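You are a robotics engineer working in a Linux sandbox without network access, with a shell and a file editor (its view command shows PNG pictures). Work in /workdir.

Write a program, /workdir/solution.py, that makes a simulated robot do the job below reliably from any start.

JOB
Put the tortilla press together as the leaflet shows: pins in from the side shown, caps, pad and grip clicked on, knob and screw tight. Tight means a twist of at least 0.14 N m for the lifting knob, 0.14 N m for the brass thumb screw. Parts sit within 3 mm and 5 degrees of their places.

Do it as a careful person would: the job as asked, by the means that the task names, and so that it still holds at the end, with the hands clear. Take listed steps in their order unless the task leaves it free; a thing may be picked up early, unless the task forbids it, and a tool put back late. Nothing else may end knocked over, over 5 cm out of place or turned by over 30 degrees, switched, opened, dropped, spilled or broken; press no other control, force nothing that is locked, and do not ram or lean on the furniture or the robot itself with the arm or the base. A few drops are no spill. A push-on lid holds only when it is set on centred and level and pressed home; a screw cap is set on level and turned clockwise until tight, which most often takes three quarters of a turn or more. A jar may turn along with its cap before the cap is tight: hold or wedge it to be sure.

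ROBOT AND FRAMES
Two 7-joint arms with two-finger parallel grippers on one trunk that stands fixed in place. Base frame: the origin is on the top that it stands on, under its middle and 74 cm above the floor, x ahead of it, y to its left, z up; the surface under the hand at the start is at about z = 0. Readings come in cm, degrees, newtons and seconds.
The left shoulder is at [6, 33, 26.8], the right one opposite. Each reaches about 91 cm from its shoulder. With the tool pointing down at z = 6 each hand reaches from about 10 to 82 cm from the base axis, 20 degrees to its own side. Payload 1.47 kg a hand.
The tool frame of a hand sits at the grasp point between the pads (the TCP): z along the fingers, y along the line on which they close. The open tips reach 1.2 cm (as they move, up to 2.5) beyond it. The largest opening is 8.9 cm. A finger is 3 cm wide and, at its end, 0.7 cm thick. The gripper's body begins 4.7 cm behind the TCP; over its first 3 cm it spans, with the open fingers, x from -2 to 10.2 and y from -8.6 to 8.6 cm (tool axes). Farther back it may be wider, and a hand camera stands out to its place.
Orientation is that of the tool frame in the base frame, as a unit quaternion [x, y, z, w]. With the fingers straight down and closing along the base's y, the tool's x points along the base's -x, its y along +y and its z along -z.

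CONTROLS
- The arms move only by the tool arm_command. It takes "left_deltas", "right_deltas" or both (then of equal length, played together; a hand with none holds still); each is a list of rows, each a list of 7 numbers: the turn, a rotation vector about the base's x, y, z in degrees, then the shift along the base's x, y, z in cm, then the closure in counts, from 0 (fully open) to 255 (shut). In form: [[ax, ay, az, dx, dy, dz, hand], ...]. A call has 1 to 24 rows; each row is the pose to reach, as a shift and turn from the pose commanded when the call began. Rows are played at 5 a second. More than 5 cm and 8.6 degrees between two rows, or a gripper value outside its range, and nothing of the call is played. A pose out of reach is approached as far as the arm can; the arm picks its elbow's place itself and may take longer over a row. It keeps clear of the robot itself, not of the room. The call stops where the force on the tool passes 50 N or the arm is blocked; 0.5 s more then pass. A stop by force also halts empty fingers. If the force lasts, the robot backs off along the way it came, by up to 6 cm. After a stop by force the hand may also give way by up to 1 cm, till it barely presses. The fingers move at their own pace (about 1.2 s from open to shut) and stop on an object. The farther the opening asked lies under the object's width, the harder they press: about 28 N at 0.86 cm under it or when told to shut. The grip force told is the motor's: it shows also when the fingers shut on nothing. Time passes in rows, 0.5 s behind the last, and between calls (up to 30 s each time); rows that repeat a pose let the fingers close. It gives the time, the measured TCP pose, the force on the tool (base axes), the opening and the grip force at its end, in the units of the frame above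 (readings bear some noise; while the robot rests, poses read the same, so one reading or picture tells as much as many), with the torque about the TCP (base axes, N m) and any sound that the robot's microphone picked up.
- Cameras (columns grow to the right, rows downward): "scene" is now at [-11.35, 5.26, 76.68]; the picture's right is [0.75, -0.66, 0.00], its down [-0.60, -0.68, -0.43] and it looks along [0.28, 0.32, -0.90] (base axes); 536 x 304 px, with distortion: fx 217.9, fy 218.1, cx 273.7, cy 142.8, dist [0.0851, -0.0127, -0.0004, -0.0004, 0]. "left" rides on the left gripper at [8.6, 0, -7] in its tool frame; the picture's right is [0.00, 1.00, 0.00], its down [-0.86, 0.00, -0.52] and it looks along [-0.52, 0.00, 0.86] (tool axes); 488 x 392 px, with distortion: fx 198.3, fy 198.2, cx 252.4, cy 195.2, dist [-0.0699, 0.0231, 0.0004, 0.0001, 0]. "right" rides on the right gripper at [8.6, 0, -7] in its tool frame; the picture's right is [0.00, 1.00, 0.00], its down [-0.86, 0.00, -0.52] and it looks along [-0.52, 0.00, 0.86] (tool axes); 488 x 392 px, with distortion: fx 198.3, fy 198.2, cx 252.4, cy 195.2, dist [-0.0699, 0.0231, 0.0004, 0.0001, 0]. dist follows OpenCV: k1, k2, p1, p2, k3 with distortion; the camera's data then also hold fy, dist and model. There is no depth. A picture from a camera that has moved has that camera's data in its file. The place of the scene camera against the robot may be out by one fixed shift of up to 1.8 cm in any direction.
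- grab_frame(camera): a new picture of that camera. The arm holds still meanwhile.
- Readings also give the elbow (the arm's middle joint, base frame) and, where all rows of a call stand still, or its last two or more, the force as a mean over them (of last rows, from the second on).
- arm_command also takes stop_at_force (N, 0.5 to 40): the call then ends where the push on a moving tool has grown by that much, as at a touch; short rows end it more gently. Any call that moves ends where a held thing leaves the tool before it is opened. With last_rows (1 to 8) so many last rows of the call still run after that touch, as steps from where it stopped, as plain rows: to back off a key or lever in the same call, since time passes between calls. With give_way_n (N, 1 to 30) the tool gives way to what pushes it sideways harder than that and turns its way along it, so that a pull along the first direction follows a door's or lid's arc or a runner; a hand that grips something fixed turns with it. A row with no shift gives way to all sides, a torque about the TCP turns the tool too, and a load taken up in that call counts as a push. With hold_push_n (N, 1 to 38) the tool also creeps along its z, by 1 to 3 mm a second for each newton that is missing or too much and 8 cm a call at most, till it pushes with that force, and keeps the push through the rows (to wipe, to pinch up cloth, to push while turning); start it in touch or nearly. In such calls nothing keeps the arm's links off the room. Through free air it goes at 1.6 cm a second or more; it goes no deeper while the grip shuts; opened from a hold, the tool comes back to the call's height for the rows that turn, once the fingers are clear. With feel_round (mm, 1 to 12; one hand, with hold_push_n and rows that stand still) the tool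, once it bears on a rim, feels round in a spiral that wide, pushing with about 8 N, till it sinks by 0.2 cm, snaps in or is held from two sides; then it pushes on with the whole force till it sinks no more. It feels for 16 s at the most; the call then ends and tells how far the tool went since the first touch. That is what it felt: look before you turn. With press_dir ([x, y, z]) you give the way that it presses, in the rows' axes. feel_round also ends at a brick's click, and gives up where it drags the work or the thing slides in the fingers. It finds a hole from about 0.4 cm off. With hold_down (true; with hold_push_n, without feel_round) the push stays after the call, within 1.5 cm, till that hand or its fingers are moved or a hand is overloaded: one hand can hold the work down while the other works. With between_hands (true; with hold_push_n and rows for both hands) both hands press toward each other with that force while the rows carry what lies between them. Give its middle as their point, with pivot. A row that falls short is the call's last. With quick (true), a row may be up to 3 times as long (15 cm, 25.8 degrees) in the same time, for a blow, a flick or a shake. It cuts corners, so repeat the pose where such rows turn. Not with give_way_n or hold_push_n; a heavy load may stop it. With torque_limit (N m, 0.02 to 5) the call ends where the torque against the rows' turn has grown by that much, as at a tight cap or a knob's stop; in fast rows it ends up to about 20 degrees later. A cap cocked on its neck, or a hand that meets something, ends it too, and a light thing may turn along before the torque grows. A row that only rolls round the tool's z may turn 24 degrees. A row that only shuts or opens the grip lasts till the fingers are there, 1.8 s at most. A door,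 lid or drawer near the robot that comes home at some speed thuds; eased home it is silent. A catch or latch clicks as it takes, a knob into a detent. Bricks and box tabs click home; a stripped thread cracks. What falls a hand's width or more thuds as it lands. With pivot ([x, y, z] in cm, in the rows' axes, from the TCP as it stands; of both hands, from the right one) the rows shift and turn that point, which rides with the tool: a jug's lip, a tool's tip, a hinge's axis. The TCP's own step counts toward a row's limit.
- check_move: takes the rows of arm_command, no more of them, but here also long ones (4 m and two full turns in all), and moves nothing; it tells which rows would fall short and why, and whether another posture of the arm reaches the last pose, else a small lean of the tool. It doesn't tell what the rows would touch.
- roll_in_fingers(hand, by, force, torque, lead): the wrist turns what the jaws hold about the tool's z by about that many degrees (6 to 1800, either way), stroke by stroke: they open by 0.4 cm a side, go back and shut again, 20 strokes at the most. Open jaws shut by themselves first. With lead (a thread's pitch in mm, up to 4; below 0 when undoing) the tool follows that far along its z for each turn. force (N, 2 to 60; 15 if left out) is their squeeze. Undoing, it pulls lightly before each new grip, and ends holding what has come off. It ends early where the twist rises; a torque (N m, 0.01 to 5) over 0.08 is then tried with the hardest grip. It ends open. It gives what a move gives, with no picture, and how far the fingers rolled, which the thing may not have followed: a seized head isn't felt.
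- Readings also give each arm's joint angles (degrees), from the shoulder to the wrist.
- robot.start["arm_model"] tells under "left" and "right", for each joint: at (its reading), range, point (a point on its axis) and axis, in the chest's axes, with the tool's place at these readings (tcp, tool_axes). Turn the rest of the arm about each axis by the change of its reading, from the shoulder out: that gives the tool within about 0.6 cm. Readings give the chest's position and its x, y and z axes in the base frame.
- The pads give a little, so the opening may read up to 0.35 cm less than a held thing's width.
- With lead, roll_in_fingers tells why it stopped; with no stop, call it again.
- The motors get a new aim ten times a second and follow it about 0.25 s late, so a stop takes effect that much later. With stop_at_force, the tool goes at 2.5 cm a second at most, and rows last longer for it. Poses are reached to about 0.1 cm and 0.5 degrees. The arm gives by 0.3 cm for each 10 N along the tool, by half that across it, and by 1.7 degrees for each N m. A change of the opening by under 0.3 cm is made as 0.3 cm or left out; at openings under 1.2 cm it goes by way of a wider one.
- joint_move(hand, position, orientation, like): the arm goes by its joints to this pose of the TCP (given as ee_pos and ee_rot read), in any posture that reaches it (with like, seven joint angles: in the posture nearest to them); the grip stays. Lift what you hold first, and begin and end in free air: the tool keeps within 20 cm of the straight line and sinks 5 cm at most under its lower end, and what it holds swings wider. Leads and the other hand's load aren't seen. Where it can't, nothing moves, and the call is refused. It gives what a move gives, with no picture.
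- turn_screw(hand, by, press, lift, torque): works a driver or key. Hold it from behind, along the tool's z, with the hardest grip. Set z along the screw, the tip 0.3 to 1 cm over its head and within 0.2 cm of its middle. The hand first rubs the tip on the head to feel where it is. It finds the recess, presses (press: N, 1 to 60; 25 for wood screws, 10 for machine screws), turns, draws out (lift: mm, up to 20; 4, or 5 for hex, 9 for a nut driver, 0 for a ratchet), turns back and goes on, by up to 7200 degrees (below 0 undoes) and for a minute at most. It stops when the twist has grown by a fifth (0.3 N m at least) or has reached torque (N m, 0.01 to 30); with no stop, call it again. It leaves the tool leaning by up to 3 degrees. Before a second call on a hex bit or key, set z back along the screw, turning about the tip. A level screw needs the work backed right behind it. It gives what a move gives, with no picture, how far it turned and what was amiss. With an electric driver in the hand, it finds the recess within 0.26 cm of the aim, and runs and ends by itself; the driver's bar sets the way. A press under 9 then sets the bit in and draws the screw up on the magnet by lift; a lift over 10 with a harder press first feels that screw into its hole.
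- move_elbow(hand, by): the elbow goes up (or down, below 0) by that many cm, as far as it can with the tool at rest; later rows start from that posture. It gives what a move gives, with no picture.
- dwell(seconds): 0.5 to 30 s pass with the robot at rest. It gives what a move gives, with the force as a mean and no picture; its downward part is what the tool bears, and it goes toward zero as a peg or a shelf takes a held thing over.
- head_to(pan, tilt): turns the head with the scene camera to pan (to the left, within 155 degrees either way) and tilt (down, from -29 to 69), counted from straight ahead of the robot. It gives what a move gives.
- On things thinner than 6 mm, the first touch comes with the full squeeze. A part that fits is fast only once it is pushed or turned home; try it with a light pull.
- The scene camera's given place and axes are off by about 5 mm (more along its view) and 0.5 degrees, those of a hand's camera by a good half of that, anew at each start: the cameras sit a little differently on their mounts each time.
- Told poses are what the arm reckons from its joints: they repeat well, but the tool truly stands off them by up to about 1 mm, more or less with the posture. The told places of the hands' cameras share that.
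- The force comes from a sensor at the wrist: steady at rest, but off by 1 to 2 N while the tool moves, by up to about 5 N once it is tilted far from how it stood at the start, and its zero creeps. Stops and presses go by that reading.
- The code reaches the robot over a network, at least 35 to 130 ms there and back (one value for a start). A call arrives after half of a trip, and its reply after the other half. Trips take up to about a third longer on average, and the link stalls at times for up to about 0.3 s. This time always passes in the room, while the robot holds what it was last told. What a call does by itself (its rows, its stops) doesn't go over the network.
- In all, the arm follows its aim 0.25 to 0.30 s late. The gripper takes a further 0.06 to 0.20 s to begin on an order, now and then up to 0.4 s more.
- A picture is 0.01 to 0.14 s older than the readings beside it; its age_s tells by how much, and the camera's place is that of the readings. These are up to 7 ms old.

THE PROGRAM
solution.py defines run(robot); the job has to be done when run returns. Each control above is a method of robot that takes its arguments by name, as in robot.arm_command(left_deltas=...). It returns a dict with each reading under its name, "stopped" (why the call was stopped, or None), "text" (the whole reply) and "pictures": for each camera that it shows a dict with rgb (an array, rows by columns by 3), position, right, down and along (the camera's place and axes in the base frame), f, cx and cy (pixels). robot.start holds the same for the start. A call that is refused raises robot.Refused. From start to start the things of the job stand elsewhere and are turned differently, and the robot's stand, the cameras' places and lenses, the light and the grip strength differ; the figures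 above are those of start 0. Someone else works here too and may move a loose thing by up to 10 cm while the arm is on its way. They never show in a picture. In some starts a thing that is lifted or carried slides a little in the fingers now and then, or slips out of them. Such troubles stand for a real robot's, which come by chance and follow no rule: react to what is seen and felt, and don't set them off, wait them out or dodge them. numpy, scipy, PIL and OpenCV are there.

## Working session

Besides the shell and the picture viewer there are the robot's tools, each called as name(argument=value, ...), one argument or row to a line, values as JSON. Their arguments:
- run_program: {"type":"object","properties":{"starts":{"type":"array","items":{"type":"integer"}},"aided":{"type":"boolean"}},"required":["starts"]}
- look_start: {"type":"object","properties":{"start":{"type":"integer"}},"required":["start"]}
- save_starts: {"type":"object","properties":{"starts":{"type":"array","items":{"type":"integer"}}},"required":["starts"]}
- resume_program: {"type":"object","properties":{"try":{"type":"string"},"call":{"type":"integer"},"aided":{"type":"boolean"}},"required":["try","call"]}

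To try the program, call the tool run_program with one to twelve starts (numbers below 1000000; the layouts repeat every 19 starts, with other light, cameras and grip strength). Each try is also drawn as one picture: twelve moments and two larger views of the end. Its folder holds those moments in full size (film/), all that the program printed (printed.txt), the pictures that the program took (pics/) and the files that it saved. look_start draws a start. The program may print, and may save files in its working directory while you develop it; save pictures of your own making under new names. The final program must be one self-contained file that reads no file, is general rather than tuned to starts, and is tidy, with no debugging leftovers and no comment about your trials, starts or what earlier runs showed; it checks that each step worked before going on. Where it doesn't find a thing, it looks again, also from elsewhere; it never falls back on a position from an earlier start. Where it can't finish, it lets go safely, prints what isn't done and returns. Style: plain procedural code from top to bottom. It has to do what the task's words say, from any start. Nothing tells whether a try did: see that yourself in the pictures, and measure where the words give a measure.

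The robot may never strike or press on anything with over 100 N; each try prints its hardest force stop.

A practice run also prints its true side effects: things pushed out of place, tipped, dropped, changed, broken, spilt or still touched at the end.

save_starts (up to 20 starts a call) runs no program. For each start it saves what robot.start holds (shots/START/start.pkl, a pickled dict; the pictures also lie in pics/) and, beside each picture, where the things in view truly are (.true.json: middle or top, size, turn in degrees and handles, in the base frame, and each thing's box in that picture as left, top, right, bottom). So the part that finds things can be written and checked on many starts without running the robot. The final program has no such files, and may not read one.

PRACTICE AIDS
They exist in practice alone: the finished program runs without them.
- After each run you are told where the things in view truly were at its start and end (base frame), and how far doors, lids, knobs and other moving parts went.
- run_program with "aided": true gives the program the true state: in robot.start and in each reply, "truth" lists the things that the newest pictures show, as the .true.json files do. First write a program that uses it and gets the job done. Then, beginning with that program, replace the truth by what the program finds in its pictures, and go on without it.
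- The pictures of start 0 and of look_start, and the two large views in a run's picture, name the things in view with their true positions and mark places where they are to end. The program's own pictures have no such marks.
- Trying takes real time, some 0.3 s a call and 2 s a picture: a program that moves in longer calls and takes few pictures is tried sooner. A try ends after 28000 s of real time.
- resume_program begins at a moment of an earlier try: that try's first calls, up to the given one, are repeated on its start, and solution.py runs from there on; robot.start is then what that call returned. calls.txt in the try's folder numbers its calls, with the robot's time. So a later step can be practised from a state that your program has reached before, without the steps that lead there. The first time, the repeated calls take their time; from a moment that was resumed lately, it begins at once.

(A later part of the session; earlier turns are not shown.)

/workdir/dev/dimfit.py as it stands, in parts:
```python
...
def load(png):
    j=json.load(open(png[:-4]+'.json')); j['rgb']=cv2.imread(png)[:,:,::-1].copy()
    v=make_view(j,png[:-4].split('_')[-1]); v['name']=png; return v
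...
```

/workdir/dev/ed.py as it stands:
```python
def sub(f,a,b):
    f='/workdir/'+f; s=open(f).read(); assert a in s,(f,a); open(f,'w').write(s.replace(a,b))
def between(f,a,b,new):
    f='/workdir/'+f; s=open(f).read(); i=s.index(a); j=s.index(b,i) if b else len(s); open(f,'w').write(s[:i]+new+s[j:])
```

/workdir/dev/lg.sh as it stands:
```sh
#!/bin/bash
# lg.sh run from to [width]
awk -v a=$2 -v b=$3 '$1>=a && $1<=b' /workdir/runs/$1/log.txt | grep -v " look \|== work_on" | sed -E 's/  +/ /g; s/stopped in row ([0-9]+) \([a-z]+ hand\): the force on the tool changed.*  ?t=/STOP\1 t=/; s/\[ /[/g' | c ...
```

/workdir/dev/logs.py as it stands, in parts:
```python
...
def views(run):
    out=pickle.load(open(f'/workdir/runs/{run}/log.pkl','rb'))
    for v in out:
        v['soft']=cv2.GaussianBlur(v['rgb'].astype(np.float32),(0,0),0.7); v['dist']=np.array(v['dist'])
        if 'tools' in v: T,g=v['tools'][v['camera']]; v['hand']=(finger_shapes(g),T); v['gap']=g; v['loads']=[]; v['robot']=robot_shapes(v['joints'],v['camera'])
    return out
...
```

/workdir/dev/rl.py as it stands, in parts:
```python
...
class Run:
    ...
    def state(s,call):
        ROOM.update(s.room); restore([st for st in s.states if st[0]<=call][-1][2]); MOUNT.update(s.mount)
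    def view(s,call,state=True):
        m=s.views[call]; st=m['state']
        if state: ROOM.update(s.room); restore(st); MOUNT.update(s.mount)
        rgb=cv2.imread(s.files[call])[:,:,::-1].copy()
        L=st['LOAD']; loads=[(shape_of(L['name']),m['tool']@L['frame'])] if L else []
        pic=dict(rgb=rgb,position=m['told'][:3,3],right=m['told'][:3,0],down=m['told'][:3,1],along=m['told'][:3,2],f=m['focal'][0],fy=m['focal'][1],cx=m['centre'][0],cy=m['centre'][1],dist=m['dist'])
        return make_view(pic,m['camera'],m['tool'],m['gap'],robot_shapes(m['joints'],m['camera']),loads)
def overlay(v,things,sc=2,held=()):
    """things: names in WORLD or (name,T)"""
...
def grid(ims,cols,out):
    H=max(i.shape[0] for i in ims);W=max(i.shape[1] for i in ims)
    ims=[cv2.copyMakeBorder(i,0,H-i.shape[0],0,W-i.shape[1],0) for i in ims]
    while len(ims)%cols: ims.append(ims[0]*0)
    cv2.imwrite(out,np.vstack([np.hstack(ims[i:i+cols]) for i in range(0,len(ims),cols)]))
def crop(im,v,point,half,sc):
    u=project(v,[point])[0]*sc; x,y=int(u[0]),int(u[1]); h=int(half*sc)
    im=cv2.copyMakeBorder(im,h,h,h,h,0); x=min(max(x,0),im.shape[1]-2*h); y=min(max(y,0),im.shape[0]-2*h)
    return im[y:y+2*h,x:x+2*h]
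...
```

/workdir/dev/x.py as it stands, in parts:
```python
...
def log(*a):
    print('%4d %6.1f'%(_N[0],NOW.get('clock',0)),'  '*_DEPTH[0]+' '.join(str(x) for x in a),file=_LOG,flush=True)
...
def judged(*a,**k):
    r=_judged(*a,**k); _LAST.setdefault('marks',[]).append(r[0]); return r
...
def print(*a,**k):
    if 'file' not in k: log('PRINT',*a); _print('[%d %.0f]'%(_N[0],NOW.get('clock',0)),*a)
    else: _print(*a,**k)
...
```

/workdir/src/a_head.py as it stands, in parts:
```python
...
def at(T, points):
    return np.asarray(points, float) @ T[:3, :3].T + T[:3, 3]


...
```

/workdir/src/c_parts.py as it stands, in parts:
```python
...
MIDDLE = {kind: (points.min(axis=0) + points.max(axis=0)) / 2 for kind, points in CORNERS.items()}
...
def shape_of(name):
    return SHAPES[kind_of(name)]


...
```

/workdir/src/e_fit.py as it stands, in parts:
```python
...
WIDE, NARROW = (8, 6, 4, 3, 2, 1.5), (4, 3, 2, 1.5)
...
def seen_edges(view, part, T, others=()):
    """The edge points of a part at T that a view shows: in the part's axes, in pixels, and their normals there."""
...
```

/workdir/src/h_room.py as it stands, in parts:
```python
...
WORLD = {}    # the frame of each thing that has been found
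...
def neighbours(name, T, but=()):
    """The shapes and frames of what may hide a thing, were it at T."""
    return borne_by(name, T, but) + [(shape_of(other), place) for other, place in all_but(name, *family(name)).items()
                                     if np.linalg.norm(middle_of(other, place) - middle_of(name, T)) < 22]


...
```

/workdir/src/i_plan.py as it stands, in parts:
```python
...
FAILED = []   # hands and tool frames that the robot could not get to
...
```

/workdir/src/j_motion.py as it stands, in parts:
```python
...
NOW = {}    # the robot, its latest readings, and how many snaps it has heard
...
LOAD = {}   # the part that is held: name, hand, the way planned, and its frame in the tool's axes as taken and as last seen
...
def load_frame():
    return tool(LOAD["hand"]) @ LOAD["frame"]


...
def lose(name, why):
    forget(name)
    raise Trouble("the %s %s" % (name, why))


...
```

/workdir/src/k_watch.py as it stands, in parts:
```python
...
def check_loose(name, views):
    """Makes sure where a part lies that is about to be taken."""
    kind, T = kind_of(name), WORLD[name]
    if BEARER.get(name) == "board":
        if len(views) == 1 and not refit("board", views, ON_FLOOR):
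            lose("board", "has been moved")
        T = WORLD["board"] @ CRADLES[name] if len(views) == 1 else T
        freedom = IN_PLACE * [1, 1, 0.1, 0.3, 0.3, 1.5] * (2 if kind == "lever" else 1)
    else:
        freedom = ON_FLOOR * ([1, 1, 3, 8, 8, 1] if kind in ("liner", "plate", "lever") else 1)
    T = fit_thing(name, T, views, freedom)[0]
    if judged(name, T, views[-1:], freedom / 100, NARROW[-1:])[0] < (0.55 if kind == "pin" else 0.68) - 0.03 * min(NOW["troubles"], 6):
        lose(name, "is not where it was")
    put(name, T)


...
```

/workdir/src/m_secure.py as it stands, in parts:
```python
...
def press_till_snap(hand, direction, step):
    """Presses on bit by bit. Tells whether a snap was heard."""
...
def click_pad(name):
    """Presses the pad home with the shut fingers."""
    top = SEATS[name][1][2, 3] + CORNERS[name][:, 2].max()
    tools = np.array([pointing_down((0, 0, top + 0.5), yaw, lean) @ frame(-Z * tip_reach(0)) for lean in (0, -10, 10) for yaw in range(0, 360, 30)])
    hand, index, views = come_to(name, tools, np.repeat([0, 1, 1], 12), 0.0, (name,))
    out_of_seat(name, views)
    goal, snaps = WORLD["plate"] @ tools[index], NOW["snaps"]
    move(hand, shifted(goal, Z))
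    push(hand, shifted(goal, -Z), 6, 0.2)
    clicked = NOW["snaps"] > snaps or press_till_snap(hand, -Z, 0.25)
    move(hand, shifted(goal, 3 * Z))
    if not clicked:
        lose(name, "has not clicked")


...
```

```bash
cd /workdir; sed -n 140,222p src/g_find.py; sed -n 1,75p src/i_plan.py
```

```text
            light = sample(colours(view)["light"], uv[None]).reshape(3, 4)
            hole = ramp((light[:, :2].min(axis=1) - light[:, 2:].mean(axis=1)).max(), 0.12, 0.35)
            votes.append(-outward * (hole - (1 - hole) * ramp(facing, 0.2, 0.8)))
    return float(np.clip(np.sum(votes), -1, 1))


def fit_thing(name, T, views, freedom=ON_FLOOR, pivot=None, reaches=WIDE, whole=True):
    """Fits a thing among its neighbours; if whole, together with the parts that are known to be fast on it."""
    riders = [other for other in family(name) if whole and other in DONE]
    part = shape_of(name) + [piece for other in riders for piece in placed(shape_of(other), inverse(WORLD[name]) @ WORLD[other])]
    pivot = frame(middle_of(name, T)) if pivot is None else pivot
    return fit(part, T, views, freedom, pivot, reaches, neighbours(name, T, riders))


def judged(name, T, views, freedom=ON_FLOOR, reaches=WIDE):
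    """Fits a thing; gives a mark for the fit, at best about 2, and the frame."""
    T, share = fit_thing(name, T, views, freedom, reaches=reaches)
    return share + colour_match(name, T, views) + 0.2 * ends_match(name, T, views), T


def best_rest(name, point, floor, views):
    """Tries all the ways in which a round part can lie where the views show it at a point. Gives the best mark and frame."""
    kind, sight = kind_of(name), point - np.mean([eye_of(view)[:3, 3] for view in views], axis=0)
    tries = []
    for tilt in RESTS[kind] + LEANS.get(kind, ()):
        for yaw in [0] if tilt in (0, 180) else range(0, 360, 30):
            T = resting(name, point, yaw, tilt, floor)
            bulk = at(T, BULK[kind])
            T = shifted(T, point + sight * (bulk[2] - point[2]) / sight[2] - bulk)
            T, share = fit(shape_of(name), T, views, ON_FLOOR, frame(at(T, BULK[kind])), (8, 5, 3))
            tries.append((share + colour_match(name, T, views) + (tilt in (0, 180)), tilt, T))
    found = []
    for _, tilt, T in sorted(tries, key=lambda tried: -tried[0])[:7]:
        if tilt in RESTS[kind]:
            found.append(judged(name, T, views, reaches=NARROW))
        mark, T = judged(name, T, views, ANYHOW)
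        lowest = at(T, CORNERS[kind])[:, 2].min()
        if len(views) > 1 and lowest > -0.2 and (lowest > floor + 0.6 or abs(angle(T[:3, 2], Z) - rest_of(name, T)) > 9):
            found.append((mark - 0.2, T))
    return max(found, key=lambda tried: tried[0], default=(0.0, None))


def stripe_match(T, views):
    """How much whiter the front wall of a base is than its back wall."""
    whiteness = [0.0]
    for view in views:
        spots = project(view, at(T, [[(x, end * 11.15, 3.4) for x in np.linspace(-2, 2, 9)] for end in (-1, 1)]))
        shown = in_picture(view, spots) * sample(colours(view)["room"], spots)
        grey = sample(colours(view)["metal"] * ramp(colours(view)["light"], -0.5, -0.2), spots)
        whiteness.append(float(np.mean((grey - 0.3) * shown, axis=1) @ [1, -1]))
    return max(whiteness, key=abs)


def search(name, views, allowed):
    """Looks for a part all over some views. Gives the best mark and frame."""
    kind, found = kind_of(name), [(0.0, None)]
    floors = heights({other: T for other, T in all_but(name).items() if other in ("base", "board", "liner", "plate")})
    for middle, yaw, score in likely_places(name, views, allowed, 3):
        near = [view for view in views if shows(view, (*middle, 1.0))]
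        near = sorted(near, key=lambda view: np.linalg.norm(eye_of(view)[:2, 3] - middle))[:3]
        if not near:
            continue
        floor = 0.0 if kind in ("base", "board") else float(np.median(floors[np.linalg.norm(GRID - middle, axis=-1) < 1]))
        if kind in RESTS:
            tries = [best_rest(name, np.r_[middle, 1.6], floor, near)]
        elif kind in ("liner", "plate"):
            tries = [judged(name, resting(name, middle, yaw, 0, floor) @ flat(0, 0, turned), near) for turned in range(0, 360, 30)]
        else:
            starts = NEARBY if family(name) and score > 0.9 else NEARBY[:1]
            yaws = [yaw, yaw + 180] + ([heading(WORLD[name][:3, 0])] if name in WORLD else [])
            tries = [judged(name, resting(name, middle, turned, 0, floor) @ start, near) for turned in yaws for start in starts]
        if kind in ("base", "board") and name in WORLD:
            tries = [(mark + 0.2 * T[:3, 0] @ WORLD[name][:3, 0], T) for mark, T in tries]
        elif kind == "base":
            tries = [(mark + 0.4 * stripe_match(T, near), T) for mark, T in tries]
        elif kind == "board":
            tries = [(mark + 0.2 * sum(colour_match(part, T @ CRADLES[part], near) for part in CRADLES), T) for mark, T in tries]
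        found += [(mark + score - 1.3, T) for mark, T in tries]
    return max(found, key=lambda tried: tried[0])


# ---------------------------------------------------------------- choosing grasps

# The width at which the jaws meet a part, and how far they open to take it.
WIDTH = {"base": 5.8, "liner": 1.4, "plate": 1.2, "lever": 1.4, "pin": 1.57, "cap": 1.57, "grip": 1.9, "pad": 2.4,
         "knob": 2.75, "screw": 2.45}
OPENING = {kind: width + (1.4 if kind == "cap" else 1.9) for kind, width in WIDTH.items()}
# Round parts: the stretch of the axis that the jaws can hold.
STRETCH = {"pin": (7.3, 9.1), "cap": (0, 1.78), "grip": (2.2, 5.6), "pad": (0, 1.3), "knob": (1.6, 2.7), "screw": (1.5, 2.62)}
# Grasps that leave a round part free to go on: the tool's slants to the axis, how near to the part's origin
# the fingers come, and how far they reach past the axis.
FITTING = {"pin": ((90,), (7.6,), (0.9, 0.6, 0.4)), "cap": ((90,), (1.28,), (0.55, 0.4)), "grip": ((90, 75, 105), (2.45,), (0.8, 0.5)),
           "pad": ((0, 15, 30, 45), (0.3, 0.5), (1.5, 1.1, 0.7)),
           "knob": ((0, 15, 30, 45, 60), (1.2, 1.6, 2.0), (1.5, 1.1, 0.7)),
           "screw": ((0, 15, 30, 45, 60), (1.2, 1.6, 2.0), (1.5, 1.1, 0.7))}
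# Other parts: the lowest points of the finger tips, the best side for the camera, and the leans allowed.
HANDLES = {"base": ([(0, 9.9, 1.3), (0, -9.9, 1.3)], 90, (0, -15, 15)),
           "liner": ([(9.3, 0, 0.5)], -90, (0, -15, 15, -30, 30)), "plate": ([(0, 3.0, 0.9)], 90, (0, -10, 10, -20, 20)),
           "lever": ([(0, 7.0, 2.8)], -90, (0, -10, 10, -20, 20))}
# From how far away a part goes to its seat, along its own z.
LEAD_IN = {"liner": 1.2, "plate": 2.7, "lever": 2.8, "pin": 7.7, "cap": 1.7, "grip": 7.9, "pad": 1.6, "knob": 1.8, "screw": 1.7}
THREADED = ("knob", "screw")
FIRST_TURN = flat(0, 0, -40)
HOVER = 13.0
SIDE_WALL = 90.0   # how far to the right of the parts board the table ends at a wall
FAILED = []   # hands and tool frames that the robot could not get to
BUSY = ["left"]   # the hand that is not parked


def round_grasps(kind, slants, lows, beyonds):
    """Tool frames in a round part's axes, with what speaks against each."""
    tools, costs, tip = [], [], tip_reach(WIDTH[kind])
    stretch = np.outer(np.linspace(*STRETCH[kind], 30), Z)
    length = np.ptp(STRETCH[kind])
    for slant, low, beyond, side in itertools.product(slants, lows, beyonds, (1, -1)):
        s, c = np.sin(np.radians(slant)), np.cos(np.radians(slant))
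        axes = axes_about((-s, 0, -c), (side * c, 0, -side * s))
        T = frame(np.array([1.5 * abs(c) - beyond, 0, low + 1.5 * s]) - axes[:, 2] * tip, axes)
        local = at(inverse(T), stretch)
        held = length * np.mean((abs(local[:, 0]) < 1.5) & (local[:, 2] < tip - 0.2))
        if held > 0.42:
            blind = side < 0 and kind in ("pin", "cap", "grip")
            askew = kind in THREADED and (slant, beyond) != (0, 1.5)
            tools.append(T)
            costs.append(4 * max(0, 1 - held / min(length, 2.5)) + abs(1.5 - beyond) + 3 * blind + 1.5 * askew)
    return np.array(tools), np.array(costs) - min(costs)


def tip_at(point, yaw, lean, opening):
    """The tool frame in which the lowest edge of the finger tips is as high as a point, and their middle over it."""
    return pointing_down(point + Z * 1.5 * abs(np.sin(np.radians(lean))), yaw, lean) @ frame(-Z * tip_reach(opening))


def grasps(kind, fitting):
    if kind in HANDLES:
        points, yaw, leans = HANDLES[kind]
        choices, blind = list(itertools.product(points, (0, 180), leans)), 2.0 if fitting and kind != "liner" else 0.2
        return (np.array([tip_at(point, yaw + turned, lean, WIDTH[kind]) for point, turned, lean in choices]),
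                np.array([blind * turned / 180 for _, turned, _ in choices]))
    if fitting:
        return round_grasps(kind, *FITTING[kind])
    first, last = STRETCH[kind]
    slants = (75, 90, 105) if kind in ("pin", "grip") else range(0, 181, 15)
    return round_grasps(kind, slants, np.arange(first - 2.85, last - 0.4, 0.3), (0.4, 0.7, 1.1, 1.5, 1.9, 2.3))


def spins(name, T):
    """All the frames that put a part in the same place."""
    if kind_of(name) in HANDLES:
        return T[None]
    level = frame(T[:3, 3], axes_about(T[:3, 2], Z if abs(T[2, 2]) < 0.9 else X))
    return np.array([level @ flat(0, 0, spin) for spin in range(0, 360, 10)])


def raised(T, height):
    T = np.array(T)
```

```bash
cd /workdir; sed -n 75,270p src/i_plan.py; grep -n "def neighbours" -A12 src/*.py
```

```text
    T = np.array(T)
    T[..., 2, 3] = np.maximum(T[..., 2, 3], height)
    return T


def strain(hand, tools, openings, maps, limit=2000):
    """What speaks against each of some tool frames: infinite where the hand would touch something or can't get there."""
    exact, narrow, padded, strange = maps
    lean, roll = np.degrees(np.arccos(np.clip(-tools[:, 2, 2], -1, 1))), abs(tools[:, 2, 1])
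    cost = np.where((lean < 67) & (roll < 0.52), (lean / 30) ** 2 + (roll / 0.3) ** 2 + 0.4 * (hand not in BUSY), np.inf)
    for failed_hand, T in FAILED:
        if failed_hand == hand:
            near = ramp(np.linalg.norm(tools[:, :2, 3] - T[:2, 3], axis=1), 6, 2)
            cost += near * (1.5 + 7 * ramp(abs(tools[:, :3, :3] - T[:3, :3]).max(axis=(1, 2)), 0.6, 0.1))
    live = np.flatnonzero(np.isfinite(cost))
    fingers = spread(tools[live], np.vstack([finger_points(opening) for opening in openings]))
    clear = headroom(fingers, exact)
    live, fingers, clear = live[clear > 0.08], fingers[clear > 0.08], clear[clear > 0.08]
    body = spread(tools[live], body_points(max(openings)))
    above, beside = headroom(body, padded), np.minimum(room_from_robot(hand, body), room_from_robot(hand, fingers))
    extra = 2 * ramp(clear, 0.3, 0.08) + 1.2 * (headroom(fingers, narrow) < 0) + 0.4 * (headroom(fingers, padded) < 0)
    extra += ramp(above, 2.5, 0.6) + 2 * ramp(beside, 2.5, 0)
    extra += 8 * (strange[cells(fingers)] * (fingers[..., 2] < 3)).mean(axis=1) + 4 * (strange[cells(body)] * ramp(body[..., 2], 14, 4)).max(axis=1)
    cost[live] += np.where((above > 0.6) & (beside > 0), extra, np.inf)
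    total, live = np.full(len(tools), np.inf), live[np.argsort(cost[live])[:limit]]
    live = live[np.isfinite(cost[live])]
    if len(live):
        q, reached = postures(hand, np.concatenate([tools[live], raised(tools[live], HOVER)]))
        elbow_to_wall = SHOULDER[hand][1] + LINKS[2, 2] * np.sin(np.radians(q[:, 1])) - WORLD["board"][1, 3] + SIDE_WALL
        reached &= elbow_to_wall > 10
        awkward = 1.5 * ramp(q[:, 3], 170, 178) + 5 * ramp(q[:, 3], 70, 30) + abs(q[:, 2]) / 15
        awkward += ramp(abs(q[:, 6]), 140, 171) + abs(q[:, 6]) / 500
        total[live] = cost[live] + np.where(reached, awkward, np.inf).reshape(2, -1).max(axis=0)
    return total


def placing_strain(name, hand, goals, tools, fitting):
    """What speaks against bringing a part to each goal with each grasp, as a table of grasps by goals."""
    kind, maps = kind_of(name), obstacles(name, *family(name))
    stages = [np.eye(4)]
    if fitting and kind in THREADED:
        stages += [FIRST_TURN]
    if fitting and kind in ("pin", "cap", "grip"):
        stages += [frame(Z * back) for back in np.arange(LEAD_IN[kind], 0, -2.7)]
    costs = [strain(hand, ((goals @ stage)[None] @ tools[:, None]).reshape(-1, 4, 4), (WIDTH[kind], WIDTH[kind] + 1.2)[:1 if count else 2], maps)
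             for count, stage in enumerate(stages)]
    return np.max(costs, axis=0).reshape(len(tools), len(goals))


def taking_strain(name, hand, starts, tools):
    """What speaks against taking a part at each start with each grasp, as a table of grasps by starts."""
    openings = WIDTH[kind_of(name)], OPENING[kind_of(name)]
    return strain(hand, (starts[None] @ tools[:, None]).reshape(-1, 4, 4), openings, obstacles(name), 6000).reshape(len(tools), len(starts))


def best_way(name, start, goals, fitting, extra=0.0, hands=HANDS):
    """The hand, grasp, start frame and goal frame that bring a part from its start to one of some goals, or None."""
    starts, ways = spins(name, start), []
    tools, costs = grasps(kind_of(name), fitting)
    for hand in hands if len(goals) else ():
        taking = taking_strain(name, hand, starts, tools)
        usable = np.flatnonzero(np.isfinite(taking.min(axis=1)))
        if len(usable):
            placing = placing_strain(name, hand, goals, tools[usable], fitting) + extra
            total = costs[usable] + taking[usable].min(axis=1) + placing.min(axis=1)
            best = total.argmin()
            ways.append({"cost": total[best], "hand": hand, "grasp": tools[usable[best]], "fitting": fitting,
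                         "start": starts[taking[usable[best]].argmin()], "goal": goals[placing[best].argmin()]})
    return cheapest(ways)


def cheapest(ways):
    return min((way for way in ways if way and np.isfinite(way["cost"])), key=lambda way: way["cost"], default=None)


def way_to_seat(name, start):
    return best_way(name, start, spins(name, seat_of(name)), True)


def seat_is_open(name):
    """Whether either hand could bring a part to its seat."""
    goals, tools = spins(name, seat_of(name)), grasps(kind_of(name), True)[0]
    return any(np.isfinite(placing_strain(name, hand, goals, tools, True).min()) for hand in HANDS)


def free_spots(name, count):
    """Points of the bare table with room to set a part down, the handiest first."""
    radius = np.linalg.norm((CORNERS[kind_of(name)] - MIDDLE[kind_of(name)])[:, :2 if kind_of(name) in HANDLES else 3], axis=1).max()
    free = ROOM["bare"] & ~footprint(all_but(name), 0.5) & (GRID[..., 1] > WORLD["board"][1, 3] - 18)
    spare = cv2.distanceTransform(free.astype(np.uint8), cv2.DIST_L2, 5) * CELL - radius
    left, right, trunk = (np.linalg.norm(GRID - centre[:2], axis=-1) for centre in (SHOULDER["left"], SHOULDER["right"], np.zeros(2)))
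    handy = np.minimum(spare, 6) - 0.5 * np.maximum(28 - np.minimum(left, right), 0) - 0.5 * np.maximum(20 - trunk, 0)
    handy -= 0.1 * np.maximum(np.maximum(left, right) - 66, 0) + 0.5 * np.maximum(GRID[..., 0] - 43, 0)
    handy[spare < (0.0 if radius > 6 else 1.5)] = -np.inf
    spots = []
    while len(spots) < count and np.isfinite(handy.max()):
        spots.append(GRID[np.unravel_index(handy.argmax(), handy.shape)])
        handy[np.linalg.norm(GRID - spots[-1], axis=-1) < 7] = -np.inf
    return spots


def releases(name, spot, tilts, drops=(0.0,)):
    """Frames in which a part may be let go over a spot, with what speaks against each. The first tilt is the best."""
    frames, costs = [], []
    for tilt, drop, yaw in itertools.product(tilts, drops, range(0, 360, 30)):
        for spin in (0,) if kind_of(name) in HANDLES else (0, 180):
            frames.append(resting(name, spot, yaw, tilt, drop) @ flat(0, 0, spin))
            costs.append(3 * drop + abs(tilt - tilts[0]) / 10)
    return np.array(frames), np.array(costs)


def way_by_table(name, start):
    """A way to a place on the table from which the part gets to its seat more easily, or None.

    A part that lies the wrong way up is turned by about a quarter at a time."""
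    kind, rest, ways = kind_of(name), rest_of(name, start), []
    options = [((rest,), (0.0,))] if rest in {"pad": (0,), "cap": (90,)}.get(kind, (0, 57, 69, 85.5, 90)) else []
    if rest == 180 or kind == "cap" and rest == 0:
        options.append(((90, 105) if rest else (90, 75, 60), (0.0, 0.4, 0.8, 1.2)))
    elif kind == "pad" and rest == 90:
        options.append(((0, 15, 30), (0.0, 0.4, 0.8)))
    elif kind in THREADED and rest:
        options.append(((0,) if kind == "knob" else (57,), (0.0,)))
    for spot, (tilts, drops), hand in itertools.product(free_spots(name, 8), options, HANDS):
        if sum(way["hand"] == hand for way in ways) < 3:
            goals, extra = releases(name, spot, tilts, drops)
            way = best_way(name, start, goals, False, extra, (hand,))
            onward = way and (way_to_seat(name, way["goal"]) if len(drops) == 1 else {"cost": 6.0})
            ways += [{**way, "cost": way["cost"] + onward["cost"] + 3}] if onward else []
    return cheapest(ways)


def slidable(name, goals):
    """For each of some frames, whether a thing can be slid there over the bare table."""
    others = all_but(name, *family(name))
    taken = ~ROOM["bare"] | footprint(others, 1.0 if name == "base" else 0.5)
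    if name == "base":
        taken |= footprint({other: T for other, T in others.items() if kind_of(other) in RESTS and other not in BEARER}, 3.0)
    outline = np.vstack([at(inverse(WORLD[name]) @ WORLD[part], CORNERS[kind_of(part)][::2]) for part in [name] + family(name)])
    before, after = at(WORLD[name], outline), spread(goals, outline)
    return np.all([taken[cells(before + (after - before) * share)].sum(axis=1) <= taken[cells(before)].sum() * (1 - share)
                   for share in (0.5, 0.75, 1.0)], axis=0)


def cramping(bases):
    """For each of some frames of the base, how much room the hands lack for the work that is left."""
    points = [(0, 14, 0), (-5, -2.2, 0), (5, -2.2, 0)]
    for end, y in (("back", HINGE_Y), ("front", -HINGE_Y)):
        needs = ((-4.8,), (6.5, 8.0) * (end + " cap" not in DONE), (-12.4, -10.5, -8.5, -6.5) * (BEARER.get(end + " pin") != "base"))
        points += [(x, y, 0) for need in needs for x in need]
    points = spread(bases, np.array(points))
    tall = cv2.distanceTransform((heights(all_but("base", *family("base"))) < 2.5).astype(np.uint8), cv2.DIST_L2, 5) * CELL
    pedestal = np.min([np.linalg.norm((points - SHOULDER[hand])[..., :2], axis=-1) for hand in HANDS], axis=0)
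    lacks = [19 - pedestal, 13 - np.linalg.norm(points, axis=-1), ROOM["sheets"][cells(points + 4 * X)] / 3, 3 * (3.8 - tall[cells(points[:, 1:])])]
    return sum(np.maximum(lack.max(axis=1), 0) for lack in lacks)


def roomier_places(yaws, gain):
    """The best few frames that the base can be slid to for more room, with what speaks against each."""
    base, moves = WORLD["base"], np.array(list(itertools.product(range(-12, 13), range(-12, 13), yaws)))
    places = np.array([shifted(base, (dx, dy, 0)) @ flat(0, 0, yaw) for dx, dy, yaw in moves])
    costs = cramping(places) + 0.2 * np.hypot(*moves[:, :2].T) + 0.1 * abs(moves[:, :2] @ base[:2, 0]) + 0.05 * abs(moves[:, 2])
    usable = np.flatnonzero(slidable("base", places) & (costs < cramping(base[None])[0] - gain))
    best = usable[np.argsort(costs[usable])[:16]]
    return places[best], costs[best]


def handier_places(name):
    """Frames that a loose part can be slid to and then be taken from, with what speaks against each."""
    places = np.array([shifted(WORLD[name], turn(Z, way) @ X * 5.5) for way in range(0, 360, 20)])
    places, tools = places[slidable(name, places)], grasps(kind_of(name), False)[0][::1 if name in HANDLES else 5]
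    return places, np.array([min(taking_strain(name, hand, spins(name, place), tools).min() for hand in HANDS) for place in places])


def way_to_shove(name, places, costs):
    """The hand and the tool's frames at start and end with which the shut fingers shove a thing to one of some places, or None."""
    things, ways = [name] + family(name), []
    own, middle = heights({thing: WORLD[thing] for thing in things}), at(WORLD[name], MIDDLE[kind_of(name)] * (name not in ("liner", "plate")))
    stances = np.array([tip_at(np.r_[middle[:2], 1.4 if name == "base" else 0.15], yaw, lean, 0)
                        for yaw in range(0, 360, 30) for lean in (0, 15, 30, 45, -15, -30)])
    fingers, backs = spread(stances, finger_points(0)), np.arange(17, -1, -0.25)
    for place, cost in zip(places, costs):
        shift, starts = (place - WORLD[name])[:3, 3], stances.copy()
        touching = np.array([headroom(fingers - unit(shift) * back, own) < 0 for back in backs])
        starts[:, :3, 3] -= np.outer(backs[touching.argmax(axis=0)] + 1.0, unit(shift))
        ends = shifted(starts, shift + 0.8 * unit(shift))
        for hand in HANDS if np.isfinite(cost) else ():
            total = np.max([strain(hand, starts, (0,), obstacles())] +
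                           [strain(hand, tools, (0,), obstacles(*things)) for tools in ((starts + ends) / 2, ends)], axis=0)
            ways.append({"cost": cost + total.min(), "hand": hand, "start": starts[total.argmin()], "end": ends[total.argmin()]})
    return cheapest(ways)


src/h_room.py:34:def neighbours(name, T, but=()):
src/h_room.py-35-    """The shapes and frames of what may hide a thing, were it at T."""
src/h_room.py-36-    return borne_by(name, T, but) + [(shape_of(other), place) for other, place in all_but(name, *family(name)).items()
src/h_room.py-37-                                     if np.linalg.norm(middle_of(other, place) - middle_of(name, T)) < 22]
src/h_room.py-38-
src/h_room.py-39-
src/h_room.py-40-def heights(things):
src/h_room.py-41-    """A map of how high some named frames' parts stand."""
src/h_room.py-42-    top = np.zeros(GRID.shape[:2], np.float32)
src/h_room.py-43-    pieces = [at(T, piece["corners"]) for name, T in things.items() for piece in shape_of(name) if "corners" in piece]
src/h_room.py-44-    for corners in sorted(pieces, key=lambda corners: corners[:, 2].max()):
src/h_room.py-45-        fill_hull(top, (corners[:, :2] - CORNER)[:, ::-1] / CELL, corners[:, 2].max())
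src/h_room.py-46-    return top
```

```bash
cd /workdir; python3 - <<'E'
exec(open('/workdir/dev/ed.py').read())
sub('src/k_watch.py','''    if judged(name, T, views[-1:], freedom / 100, NARROW[-1:])[0] < (0.55 if kind == "pin" else 0.68) - 0.03 * min(NOW["troubles"], 6):
        lose(name, "is not where it was")
''','''    shown = [len(seen_edges(view, shape_of(name), T, neighbours(name, T))[0]) for view in views]
    clear = views[-1] if shown[-1] > 0.4 * shown[0] else views[0]
    if judged(name, T, [clear], freedom / 100, NARROW[-1:])[0] < (0.55 if kind == "pin" else 0.68) - 0.03 * min(NOW["troubles"], 6):
        FAILED.extend([(clear["camera"], clear["tool"])] * (NOW["troubles"] > 0))
        lose(name, "is not where it was")
''')
sub('src/m_secure.py','press_till_snap(hand, -Z, 0.25)','press_till_snap(hand, -Z, 0.15)')
E
dev/lg.sh 044_start63 80 125 190 | grep -v "mount" | cut -c1-190
```

```text
 80 144.6 push left 0.04 lim 10 at [30.27 6.78 5.22]
 80 144.6 deliver back pin
 82 149.0 travelled left [44.82 42.3 8.8 ] x-93.2 z[0. 0. -1.] q[24. 0. -38. 142. 0. 37. -107.]
 83 149.0 load share 0.71 n5 moved [0.02 -0. 0. ] turned [0. 0. 0.] ERR [0.06 0.04 0.01] tilt 90/90 TAKEN ERR [0.06 0.06 0.01] tilt 90/90 s0 0.65
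 83 149.0 refit base True share 0.75 col 0.75 [34.52 30.44 0. ] x-93.5 z[0. 0. 1.] ERR [-0.08 0.14 0.24] yaw -0.5
 84 151.7 push left 0.07 lim 6 at [44.78 42.32 5.18]
 85 151.7 refit base True share 0.72 col 0.67 [34.54 30.43 0. ] x-93.5 z[0. 0. 1.] ERR [-0.06 0.13 0.24] yaw -0.5
 86 154.9 push left 0.07 lim 6 at [44.8 40.99 5.17]
 87 159.2 push left 0.05 lim 6 at [44.4 34.54 5.2 ]
 89 161.8 let go
 91 163.6 . joint l [44.34, 34.55, 17.96] F [0.5 0.3 0.5] gap 2.73 t=165.1
 92 166.3 travelled left [44.6 34.62 10.14] x-93.6 z[-0.17 0.01 -0.98] q[-1. 3. -1. 135. -1. 52. -95.]
 94 167.6 refit base True share 0.82 col 0.73 [34.56 30.4 0. ] x-93.4 z[0. 0. 1.] ERR [-0.04 0.1 0.24] yaw -0.4
 94 167.6 refit back pin True share 0.49 col 0.54 [43.95 26.4 3.6 ] x86.0 z[0.06 1. -0. ] ERR [0.03 1.04 0.09] tilt 90/90
 94 167.6 out_of_seat back pin 0.86
 98 173.4 push left 0.08 lim 6 at [44.83 35.46 5.14]
 100 175.9 closed on back pin gap 1.56 at [44.72 35.48 5.19] x-93.5 z[-0.18 0.02 -0.98]
 101 175.9 . arm_c l [44.74, 35.45, 5.18] F [0.6 0.3 0.4] gap 1.56 STOP3 t=177.1
 102 177.1 . arm_c l [44.76, 35.45, 5.16] F [1.2 0.4 0.3] gap 1.56 STOP4 t=178.4
 102 178.4 push left 1.15 lim 6 at [44.76 35.45 5.16]
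 104 181.0 let go
 104 181.0 PRINT back pin: the back pin does not go home
 106 183.2 travelled left [44.75 34.62 10.15] x-93.6 z[-0.17 0.01 -0.98] q[-1. 3. -1. 135. -1. 52. -95.]
 108 184.2 refit base True share 0.80 col 0.73 [34.59 30.4 0. ] x-93.4 z[0. 0. 1.] ERR [-0.01 0.1 0.24] yaw -0.4
 108 184.2 refit back pin True share 0.62 col 0.51 [43.92 25.7 3.58] x84.3 z[0.07 1. -0. ] ERR [0.02 0.34 0.07] tilt 90/90
 108 184.2 out_of_seat back pin 0.16
 108 184.2 make_room 3.0
 108 184.2 roomier 0 from [34.58 30.42 0. ] x-93.5 z[0. 0. 1.] cramp 0.0
 108 184.2 roomier 0 from [34.58 30.42 0. ] x-93.5 z[0. 0. 1.] cramp 0.0
 108 184.2 way_to_shove base None
 108 184.2 fetch back cap
 108 184.2 way_to_seat left cost 2.0 start-tool [30.76 -6.59 3.7 ] x91.6 z[-0. 0. -1.] goal-tool [43.8 24.01 5.7 ] x86.5 z[0. 0. -1.]
 110 191.6 travelled left [30.81 -6.58 11.71] x91.8 z[0. 0. -1.] q[41. 8. 17. 127. -4. 45. 152.]
 112 192.7 refit board True share 0.88 col 0.57 [36.9 4.21 0. ] x-88.4 z[0. 0. 1.] 
 112 192.7 loose back cap mark 1.86 [30.72 -3.99 1.6 ] x91.0 z[0.03 -1. 0. ] ERR [0.05 0.02 -0. ] tilt 90/90
 114 194.1 loose back cap mark 1.96 [30.73 -4.01 1.6 ] x91.0 z[0.03 -1. 0. ] ERR [0.05 -0. -0. ] tilt 90/90
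 116 197.1 push left 0.08 lim 6 at [30.83 -6.75 3.64]
 117 198.6 closed on back cap gap 1.56 at [30.82 -6.76 3.65] x91.5 z[-0.01 -0. -1. ]
 118 200.2 push left 0.07 lim 10 at [30.82 -6.79 5.21]
 118 200.2 deliver back cap
 120 204.1 travelled left [43.68 22.34 9.14] x86.5 z[0. -0. -1.] q[17. -2. -1. 144. 0. 37. 102.]
 121 204.1 load share 0.68 n5 moved [-0.04 -0. 0. ] turned [-0. -0. -0.] ERR [-0.01 -0.04 -0.01] tilt 90/90 TAKEN ERR [-0. -0. -0.01] tilt 90/90 s0 0.68
 121 204.1 refit base True share 0.71 col 0.80 [34.57 30.28 0. ] x-93.5 z[0. 0. 1.] ERR [-0.03 -0.02 0.24] yaw -0.5
 122 207.4 push left 0.03 lim 6 at [43.81 22.23 5.65]
 123 207.4 refit base True share 0.69 col 0.82 [34.58 30.25 0. ] x-93.4 z[0. 0. 1.] ERR [-0.02 -0.05 0.24] yaw -0.4 cpu 1.5
 124 212.2 push left 0.04 lim 6 at [43.83 23.81 5.61]
```

```bash
cd /workdir; python3 - <<'E'
import pickle
for s in (70,77):
    d=pickle.load(open('runs/044_start%d/log.pkl'%s,'rb'))
    for v in d['views'][-6:]:
        for t in v['state']['NOW'].get('truth') or []:
            if t['name'] in ('pin cap',): print(s,v['call'],{k:x for k,x in t.items() if k not in ('box','name')})
E
dev/lg.sh 044_start68 235 300 190 | grep -v "mount" | cut -c1-190 | head -70
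```

```text
70 427 {'centre': [30.1, 21.5, 3.5], 'size': [1.6, 1.6, 1.8], 'yaw': 8.0, 'tilt': 90, 'foot_top_z': [2.7, 4.4]}
70 427 {'centre': [49.0, 25.3, 3.5], 'size': [1.6, 1.6, 1.8], 'yaw': -168.0, 'tilt': 90, 'foot_top_z': [2.5, 4.5]}
70 432 {'centre': [30.1, 21.5, 3.5], 'size': [1.6, 1.6, 1.8], 'yaw': 8.0, 'tilt': 90, 'foot_top_z': [2.7, 4.4]}
70 432 {'centre': [49.0, 25.3, 3.5], 'size': [1.6, 1.6, 1.8], 'yaw': -168.0, 'tilt': 90, 'foot_top_z': [2.5, 4.5]}
70 435 {'centre': [30.1, 21.5, 3.5], 'size': [1.6, 1.6, 1.8], 'yaw': 8.0, 'tilt': 90, 'foot_top_z': [2.7, 4.4]}
70 435 {'centre': [49.0, 25.3, 3.5], 'size': [1.6, 1.6, 1.8], 'yaw': -168.0, 'tilt': 90, 'foot_top_z': [2.5, 4.5]}
70 437 {'centre': [30.1, 21.5, 3.5], 'size': [1.6, 1.6, 1.8], 'yaw': 8.0, 'tilt': 90, 'foot_top_z': [2.7, 4.4]}
70 437 {'centre': [49.0, 25.3, 3.5], 'size': [1.6, 1.6, 1.8], 'yaw': -168.0, 'tilt': 90, 'foot_top_z': [2.5, 4.5]}
70 440 {'centre': [30.1, 21.5, 3.5], 'size': [1.6, 1.6, 1.8], 'yaw': 8.0, 'tilt': 90, 'foot_top_z': [2.7, 4.4]}
70 440 {'centre': [49.0, 25.3, 3.5], 'size': [1.6, 1.6, 1.8], 'yaw': -168.0, 'tilt': 90, 'foot_top_z': [2.5, 4.5]}
70 443 {'centre': [30.1, 21.5, 3.5], 'size': [1.6, 1.6, 1.8], 'yaw': 8.0, 'tilt': 90, 'foot_top_z': [2.7, 4.4]}
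70 443 {'centre': [49.0, 25.3, 3.5], 'size': [1.6, 1.6, 1.8], 'yaw': -168.0, 'tilt': 90, 'foot_top_z': [2.5, 4.5]}
77 476 {'centre': [23.7, 23.4, 3.5], 'size': [1.6, 1.6, 1.8], 'yaw': 177.0, 'tilt': 90, 'foot_top_z': [2.6, 4.5]}
77 476 {'centre': [42.9, 22.3, 3.6], 'size': [1.6, 1.6, 1.8], 'yaw': -177.0, 'tilt': 90, 'foot_top_z': [2.7, 4.4]}
77 479 {'centre': [23.7, 23.4, 3.5], 'size': [1.6, 1.6, 1.8], 'yaw': 177.0, 'tilt': 90, 'foot_top_z': [2.6, 4.5]}
77 479 {'centre': [42.9, 22.3, 3.6], 'size': [1.6, 1.6, 1.8], 'yaw': -177.0, 'tilt': 90, 'foot_top_z': [2.7, 4.4]}
77 484 {'centre': [23.7, 23.4, 3.5], 'size': [1.6, 1.6, 1.8], 'yaw': 177.0, 'tilt': 90, 'foot_top_z': [2.6, 4.5]}
77 484 {'centre': [42.9, 22.3, 3.6], 'size': [1.6, 1.6, 1.8], 'yaw': -177.0, 'tilt': 90, 'foot_top_z': [2.7, 4.4]}
77 491 {'centre': [23.7, 23.4, 3.5], 'size': [1.6, 1.6, 1.8], 'yaw': 177.0, 'tilt': 90, 'foot_top_z': [2.6, 4.5]}
77 491 {'centre': [42.9, 22.3, 3.6], 'size': [1.6, 1.6, 1.8], 'yaw': -177.0, 'tilt': 90, 'foot_top_z': [2.7, 4.4]}
77 496 {'centre': [23.7, 23.4, 3.5], 'size': [1.6, 1.6, 1.8], 'yaw': 177.0, 'tilt': 90, 'foot_top_z': [2.6, 4.5]}
77 496 {'centre': [42.9, 22.3, 3.6], 'size': [1.6, 1.6, 1.8], 'yaw': -177.0, 'tilt': 90, 'foot_top_z': [2.7, 4.4]}
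77 506 {'centre': [23.7, 23.4, 3.5], 'size': [1.6, 1.6, 1.8], 'yaw': 177.0, 'tilt': 90, 'foot_top_z': [2.6, 4.5]}
77 506 {'centre': [42.9, 22.3, 3.6], 'size': [1.6, 1.6, 1.8], 'yaw': -177.0, 'tilt': 90, 'foot_top_z': [2.7, 4.4]}
 235 565.5 search screw mark 1.21 [42.85 -16.06 1.21] x-48.4 z[0.17 -0.98 0. ] ERR [-0.02 0.05 0.01] tilt 90/90 cpu 2.4
 235 565.5 fetch screw
 235 565.5 way_to_seat None
 235 565.5 way_by_table right cost 16.6 start-tool [43.25 -18.26 3.3 ] x-80.0 z[-0.04 0.26 -0.97] goal-tool [42.32 29.69 3.21] x60.0 z[0.15 0.27 -0.95] cpu 10.6
 238 583.8 travelled right [43.3 -18.27 11.26] x-80.2 z[-0.04 0.26 -0.97] q[16. -3. -0. 142. 23. 42. 79.]
 240 585.2 loose screw mark 1.38 [42.85 -16.09 1.21] x89.5 z[0.19 -0.98 -0. ] ERR [-0.01 0.02 0.01] tilt 90/90
 242 586.7 loose screw mark 1.48 [42.82 -16.09 1.2 ] x98.0 z[0.19 -0.98 -0. ] ERR [-0.03 0.02 0. ] tilt 90/90
 244 590.0 push left 0.10 lim 6 at [43.22 -18.21 3.33]
 247 593.8 closed on screw gap 2.39 at [43.28 -18.27 3.33] x-79.2 z[-0.05 0.25 -0.97]
 248 595.2 push left 0.01 lim 10 at [43.27 -18.27 4.82]
 248 595.2 set_down 
 249 595.2 . arm_c r [43.32, -18.37, 9.67] F [-0.5 -0.4 -0.3] gap 0.0 stopped in row 3 (right hand): the held thing left the tool; the comma t=596.5
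 249 596.5 LOSE screw has slipped out of the fingers marks 1.48
 249 596.5 PRINT screw: the screw has slipped out of the fingers
 249 596.5 find screw
 250 600.4 travelled right [48. -14.59 20.34] x29.9 z[-0.15 -0.09 -0.98] q[19. 7. 5. 111. -2. 72. -5.]
 252 603.0 travelled right [48.04 -20.37 20.3 ] x-30.0 z[-0.15 0.08 -0.98] q[14. 1. -1. 119. 7. 68. 40.]
 254 607.7 travelled right [43.16 -11.83 20.34] x89.9 z[-0. -0.18 -0.98] q[24. -2. 10. 123. -9. 65. -52.]
 255 607.7 search screw mark 1.48 [43.54 -18.85 0.18] x2.5 z[0.84 0.04 0.55] ERR [-0.47 -0.2 -0.81] tilt 57/160 cpu 3.0
 256 613.5 travelled right [48.14 -16.78 11.46] x30.0 z[-0.15 -0.09 -0.98] q[19. 12. 3. 120. -3. 58. -6.]
 258 616.1 travelled right [48.09 -20.81 11.51] x-29.9 z[-0.15 0.09 -0.98] q[16. 8. -3. 126. 9. 54. 37.]
 260 620.8 travelled right [44.67 -14.73 11.44] x90.1 z[-0. -0.17 -0.98] q[20. 5. 9. 131. -12. 50. -53.]
 261 620.8 search screw mark 1.11 [45.38 -20.24 0.23] x99.6 z[-0.14 0.83 0.55] ERR [0.1 -0.56 -0.75] tilt 57/160 cpu 2.8
 261 620.8 fetch screw
 261 620.8 way_to_seat right cost 6.4 start-tool [44.91 -17.47 3.24] x-80.4 z[0.11 -0.66 -0.74] goal-tool [28.65 14.38 7.3 ] x80.0 z[-0.04 -0.26 -0.97]
 263 631.1 travelled right [44.9 -17.53 11.28] x-80.5 z[0.11 -0.66 -0.74] q[44. 16. -5. 122. -37. 70. 141.]
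 265 632.8 loose screw mark 1.46 [45.26 -20.32 0.23] x94.7 z[-0.07 0.84 0.55] ERR [0.07 -0.63 -0.75] tilt 57/160
 267 634.3 loose screw mark 1.49 [45.19 -20.35 0.23] x92.6 z[-0.04 0.84 0.55] ERR [0.04 -0.65 -0.75] tilt 57/160
 271 639.8 push left 0.06 lim 6 at [45.14 -17.54 3.18]
 272 641.2 closed on screw gap 2.39 at [45.14 -17.53 3.19] x-82.0 z[0.01 -0.67 -0.74]
 273 642.7 push left 0.06 lim 10 at [45.13 -17.55 4.75]
 273 642.7 deliver screw
 276 650.5 travelled right [28.73 14.31 12.46] x79.5 z[-0.05 -0.26 -0.96] q[39. 32. 33. 94. -20. 75. -1.]
 277 650.5 load share 0.61 n5 moved [-0.04 -0. 0.01] turned [0. -0. 0.] ERR [0.04 -0.18 -0.9 ] tilt 0/143 TAKEN ERR [0.05 -0.14 -0.9 ] tilt 0/143 s0 0.60
 277 650.5 refit base True share 0.59 col 0.57 [31.73 17.56 0. ] x-101.6 z[0. 0. 1.] ERR [0.03 0.06 0.24] yaw 0.4 cpu 1.2
 277 650.5 refit plate True share 0.84 col 0.89 [31.8 17.7 2.47] x-102.8 z[0. -0. 1.] ERR [0.06 -0.03 -0.05] yaw 0.2
 278 654.2 push left 0.11 lim 6 at [28.62 14.25 8.97]
 279 654.2 refit base True share 0.57 col 0.59 [31.72 17.56 0. ] x-101.5 z[0. 0. 1.] ERR [0.02 0.06 0.24] yaw 0.5 cpu 2.2
 279 654.2 refit plate True share 0.80 col 0.87 [31.79 17.71 2.48] x-102.7 z[0. -0. 1.] ERR [0.05 -0.02 -0.04] yaw 0.3
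 281 660.2 push left 0.03 lim 4 at [28.72 14.31 8.15]
 284 665.1 let go
 286 666.6 . joint r [29.53, 14.12, 18.02] F [-0.3 -0.4 -0.4] gap 3.63 t=668.1
 287 669.8 travelled right [28.49 13.32 12.85] x62.1 z[-0. -0. -1.] q[62. 15. 2. 115. -0. 50. 2.]
 289 670.6 refit base True share 0.60 col 0.77 [31.7 17.57 0. ] x-101.7 z[0. 0. 1.] ERR [0. 0.07 0.24] yaw 0.3 cpu 1.2
 289 670.6 refit plate True share 0.83 col 0.92 [31.75 17.73 2.45] x-102.8 z[-0. -0. 1.] ERR [-0. -0. -0.06] yaw 0.2
 289 670.6 refit screw False share 0.29 col 0.00 [28.49 13.34 3.29] x-102.8 z[-0. -0. 1.] ERR [9.89 7.64 3.3 ] tilt 0/180
 289 670.6 LOSE screw is not on its seat marks 0
 289 670.6 PRINT screw: the screw is not on its seat
 289 670.6 find screw
 292 677.6 . joint l [26.05, 76.98, 38.01] F [0.2 -0.4 -0.4] gap 3.41 t=679.2
 294 685.2 travelled left [33.25 10.49 20.32] x-29.9 z[-0.15 0.08 -0.98] q[4. -16. 32. 133. 10. 70. 1.]
 297 686.4 . joint l [33.28, 10.5, 20.36] F [1. -0.5 -0.4] gap 3.41 t=687.9
 298 690.5 travelled left [28.47 7.77 20.24] x-90.3 z[0. 0.18 -0.98] q[47. -18. 5. 138. -5. 68. -36.]
 300 695.2 travelled left [33.35 16.16 20.39] x30.4 z[-0.15 -0.09 -0.98] q[24. -23. 2. 143. 10. 66. 52.]
```

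```bash
cd /workdir; cat > /tmp/a.py <<'E'
exec(open('/workdir/dev/rl.py').read())
R=Run('044_start68'); ims=[]
cs=[c for c in sorted(R.views) if 250<=c<=280]; print(cs)
R.state(262); T=WORLD['screw'].copy()
for c in cs:
    v=R.view(c); TT=load_frame() if LOAD else T
    ims.append(crop(overlay(v,[('screw',TT)],3),v,at(TT,MIDDLE['screw']),50,3))
grid(ims,5,'/workdir/v/s68.png')
E
python3 /tmp/a.py; grep -n "RESTS = \|LEANS = " -A2 src/c_parts.py; grep -n '"screw"' src/c_parts.py
```

```text
[251, 253, 255, 257, 259, 261, 265, 267, 277, 279]
84:RESTS = {"pin": (85.5,), "cap": (90, 0, 180), "grip": (90,), "pad": (0, 180, 90), "knob": (0, 180, 90, 69),
85-         "screw": (0, 180, 90, 57)}
86:LEANS = {"pin": (68, 103), "grip": (68, 112)}
87-
88-# Each part's place in the press: the part that bears it, and its frame there.
72:    "screw": [upright(0, 0, 0, 1.0, 0.27), upright(0, 0, 1.0, 1.5, 0.6), upright(0, 0, 1.5, 2.62, 1.25)],
79:          "cap": "blue", "grip": "dark", "pad": "white", "knob": "dark", "screw": "gold"}
80:BULK = {**MIDDLE, "knob": 2.0 * Z, "screw": 1.95 * Z}   # the middle of what shows most
85:         "screw": (0, 180, 90, 57)}
96:    "screw": ("plate", frame((5, -2.2, 0.85))),
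```

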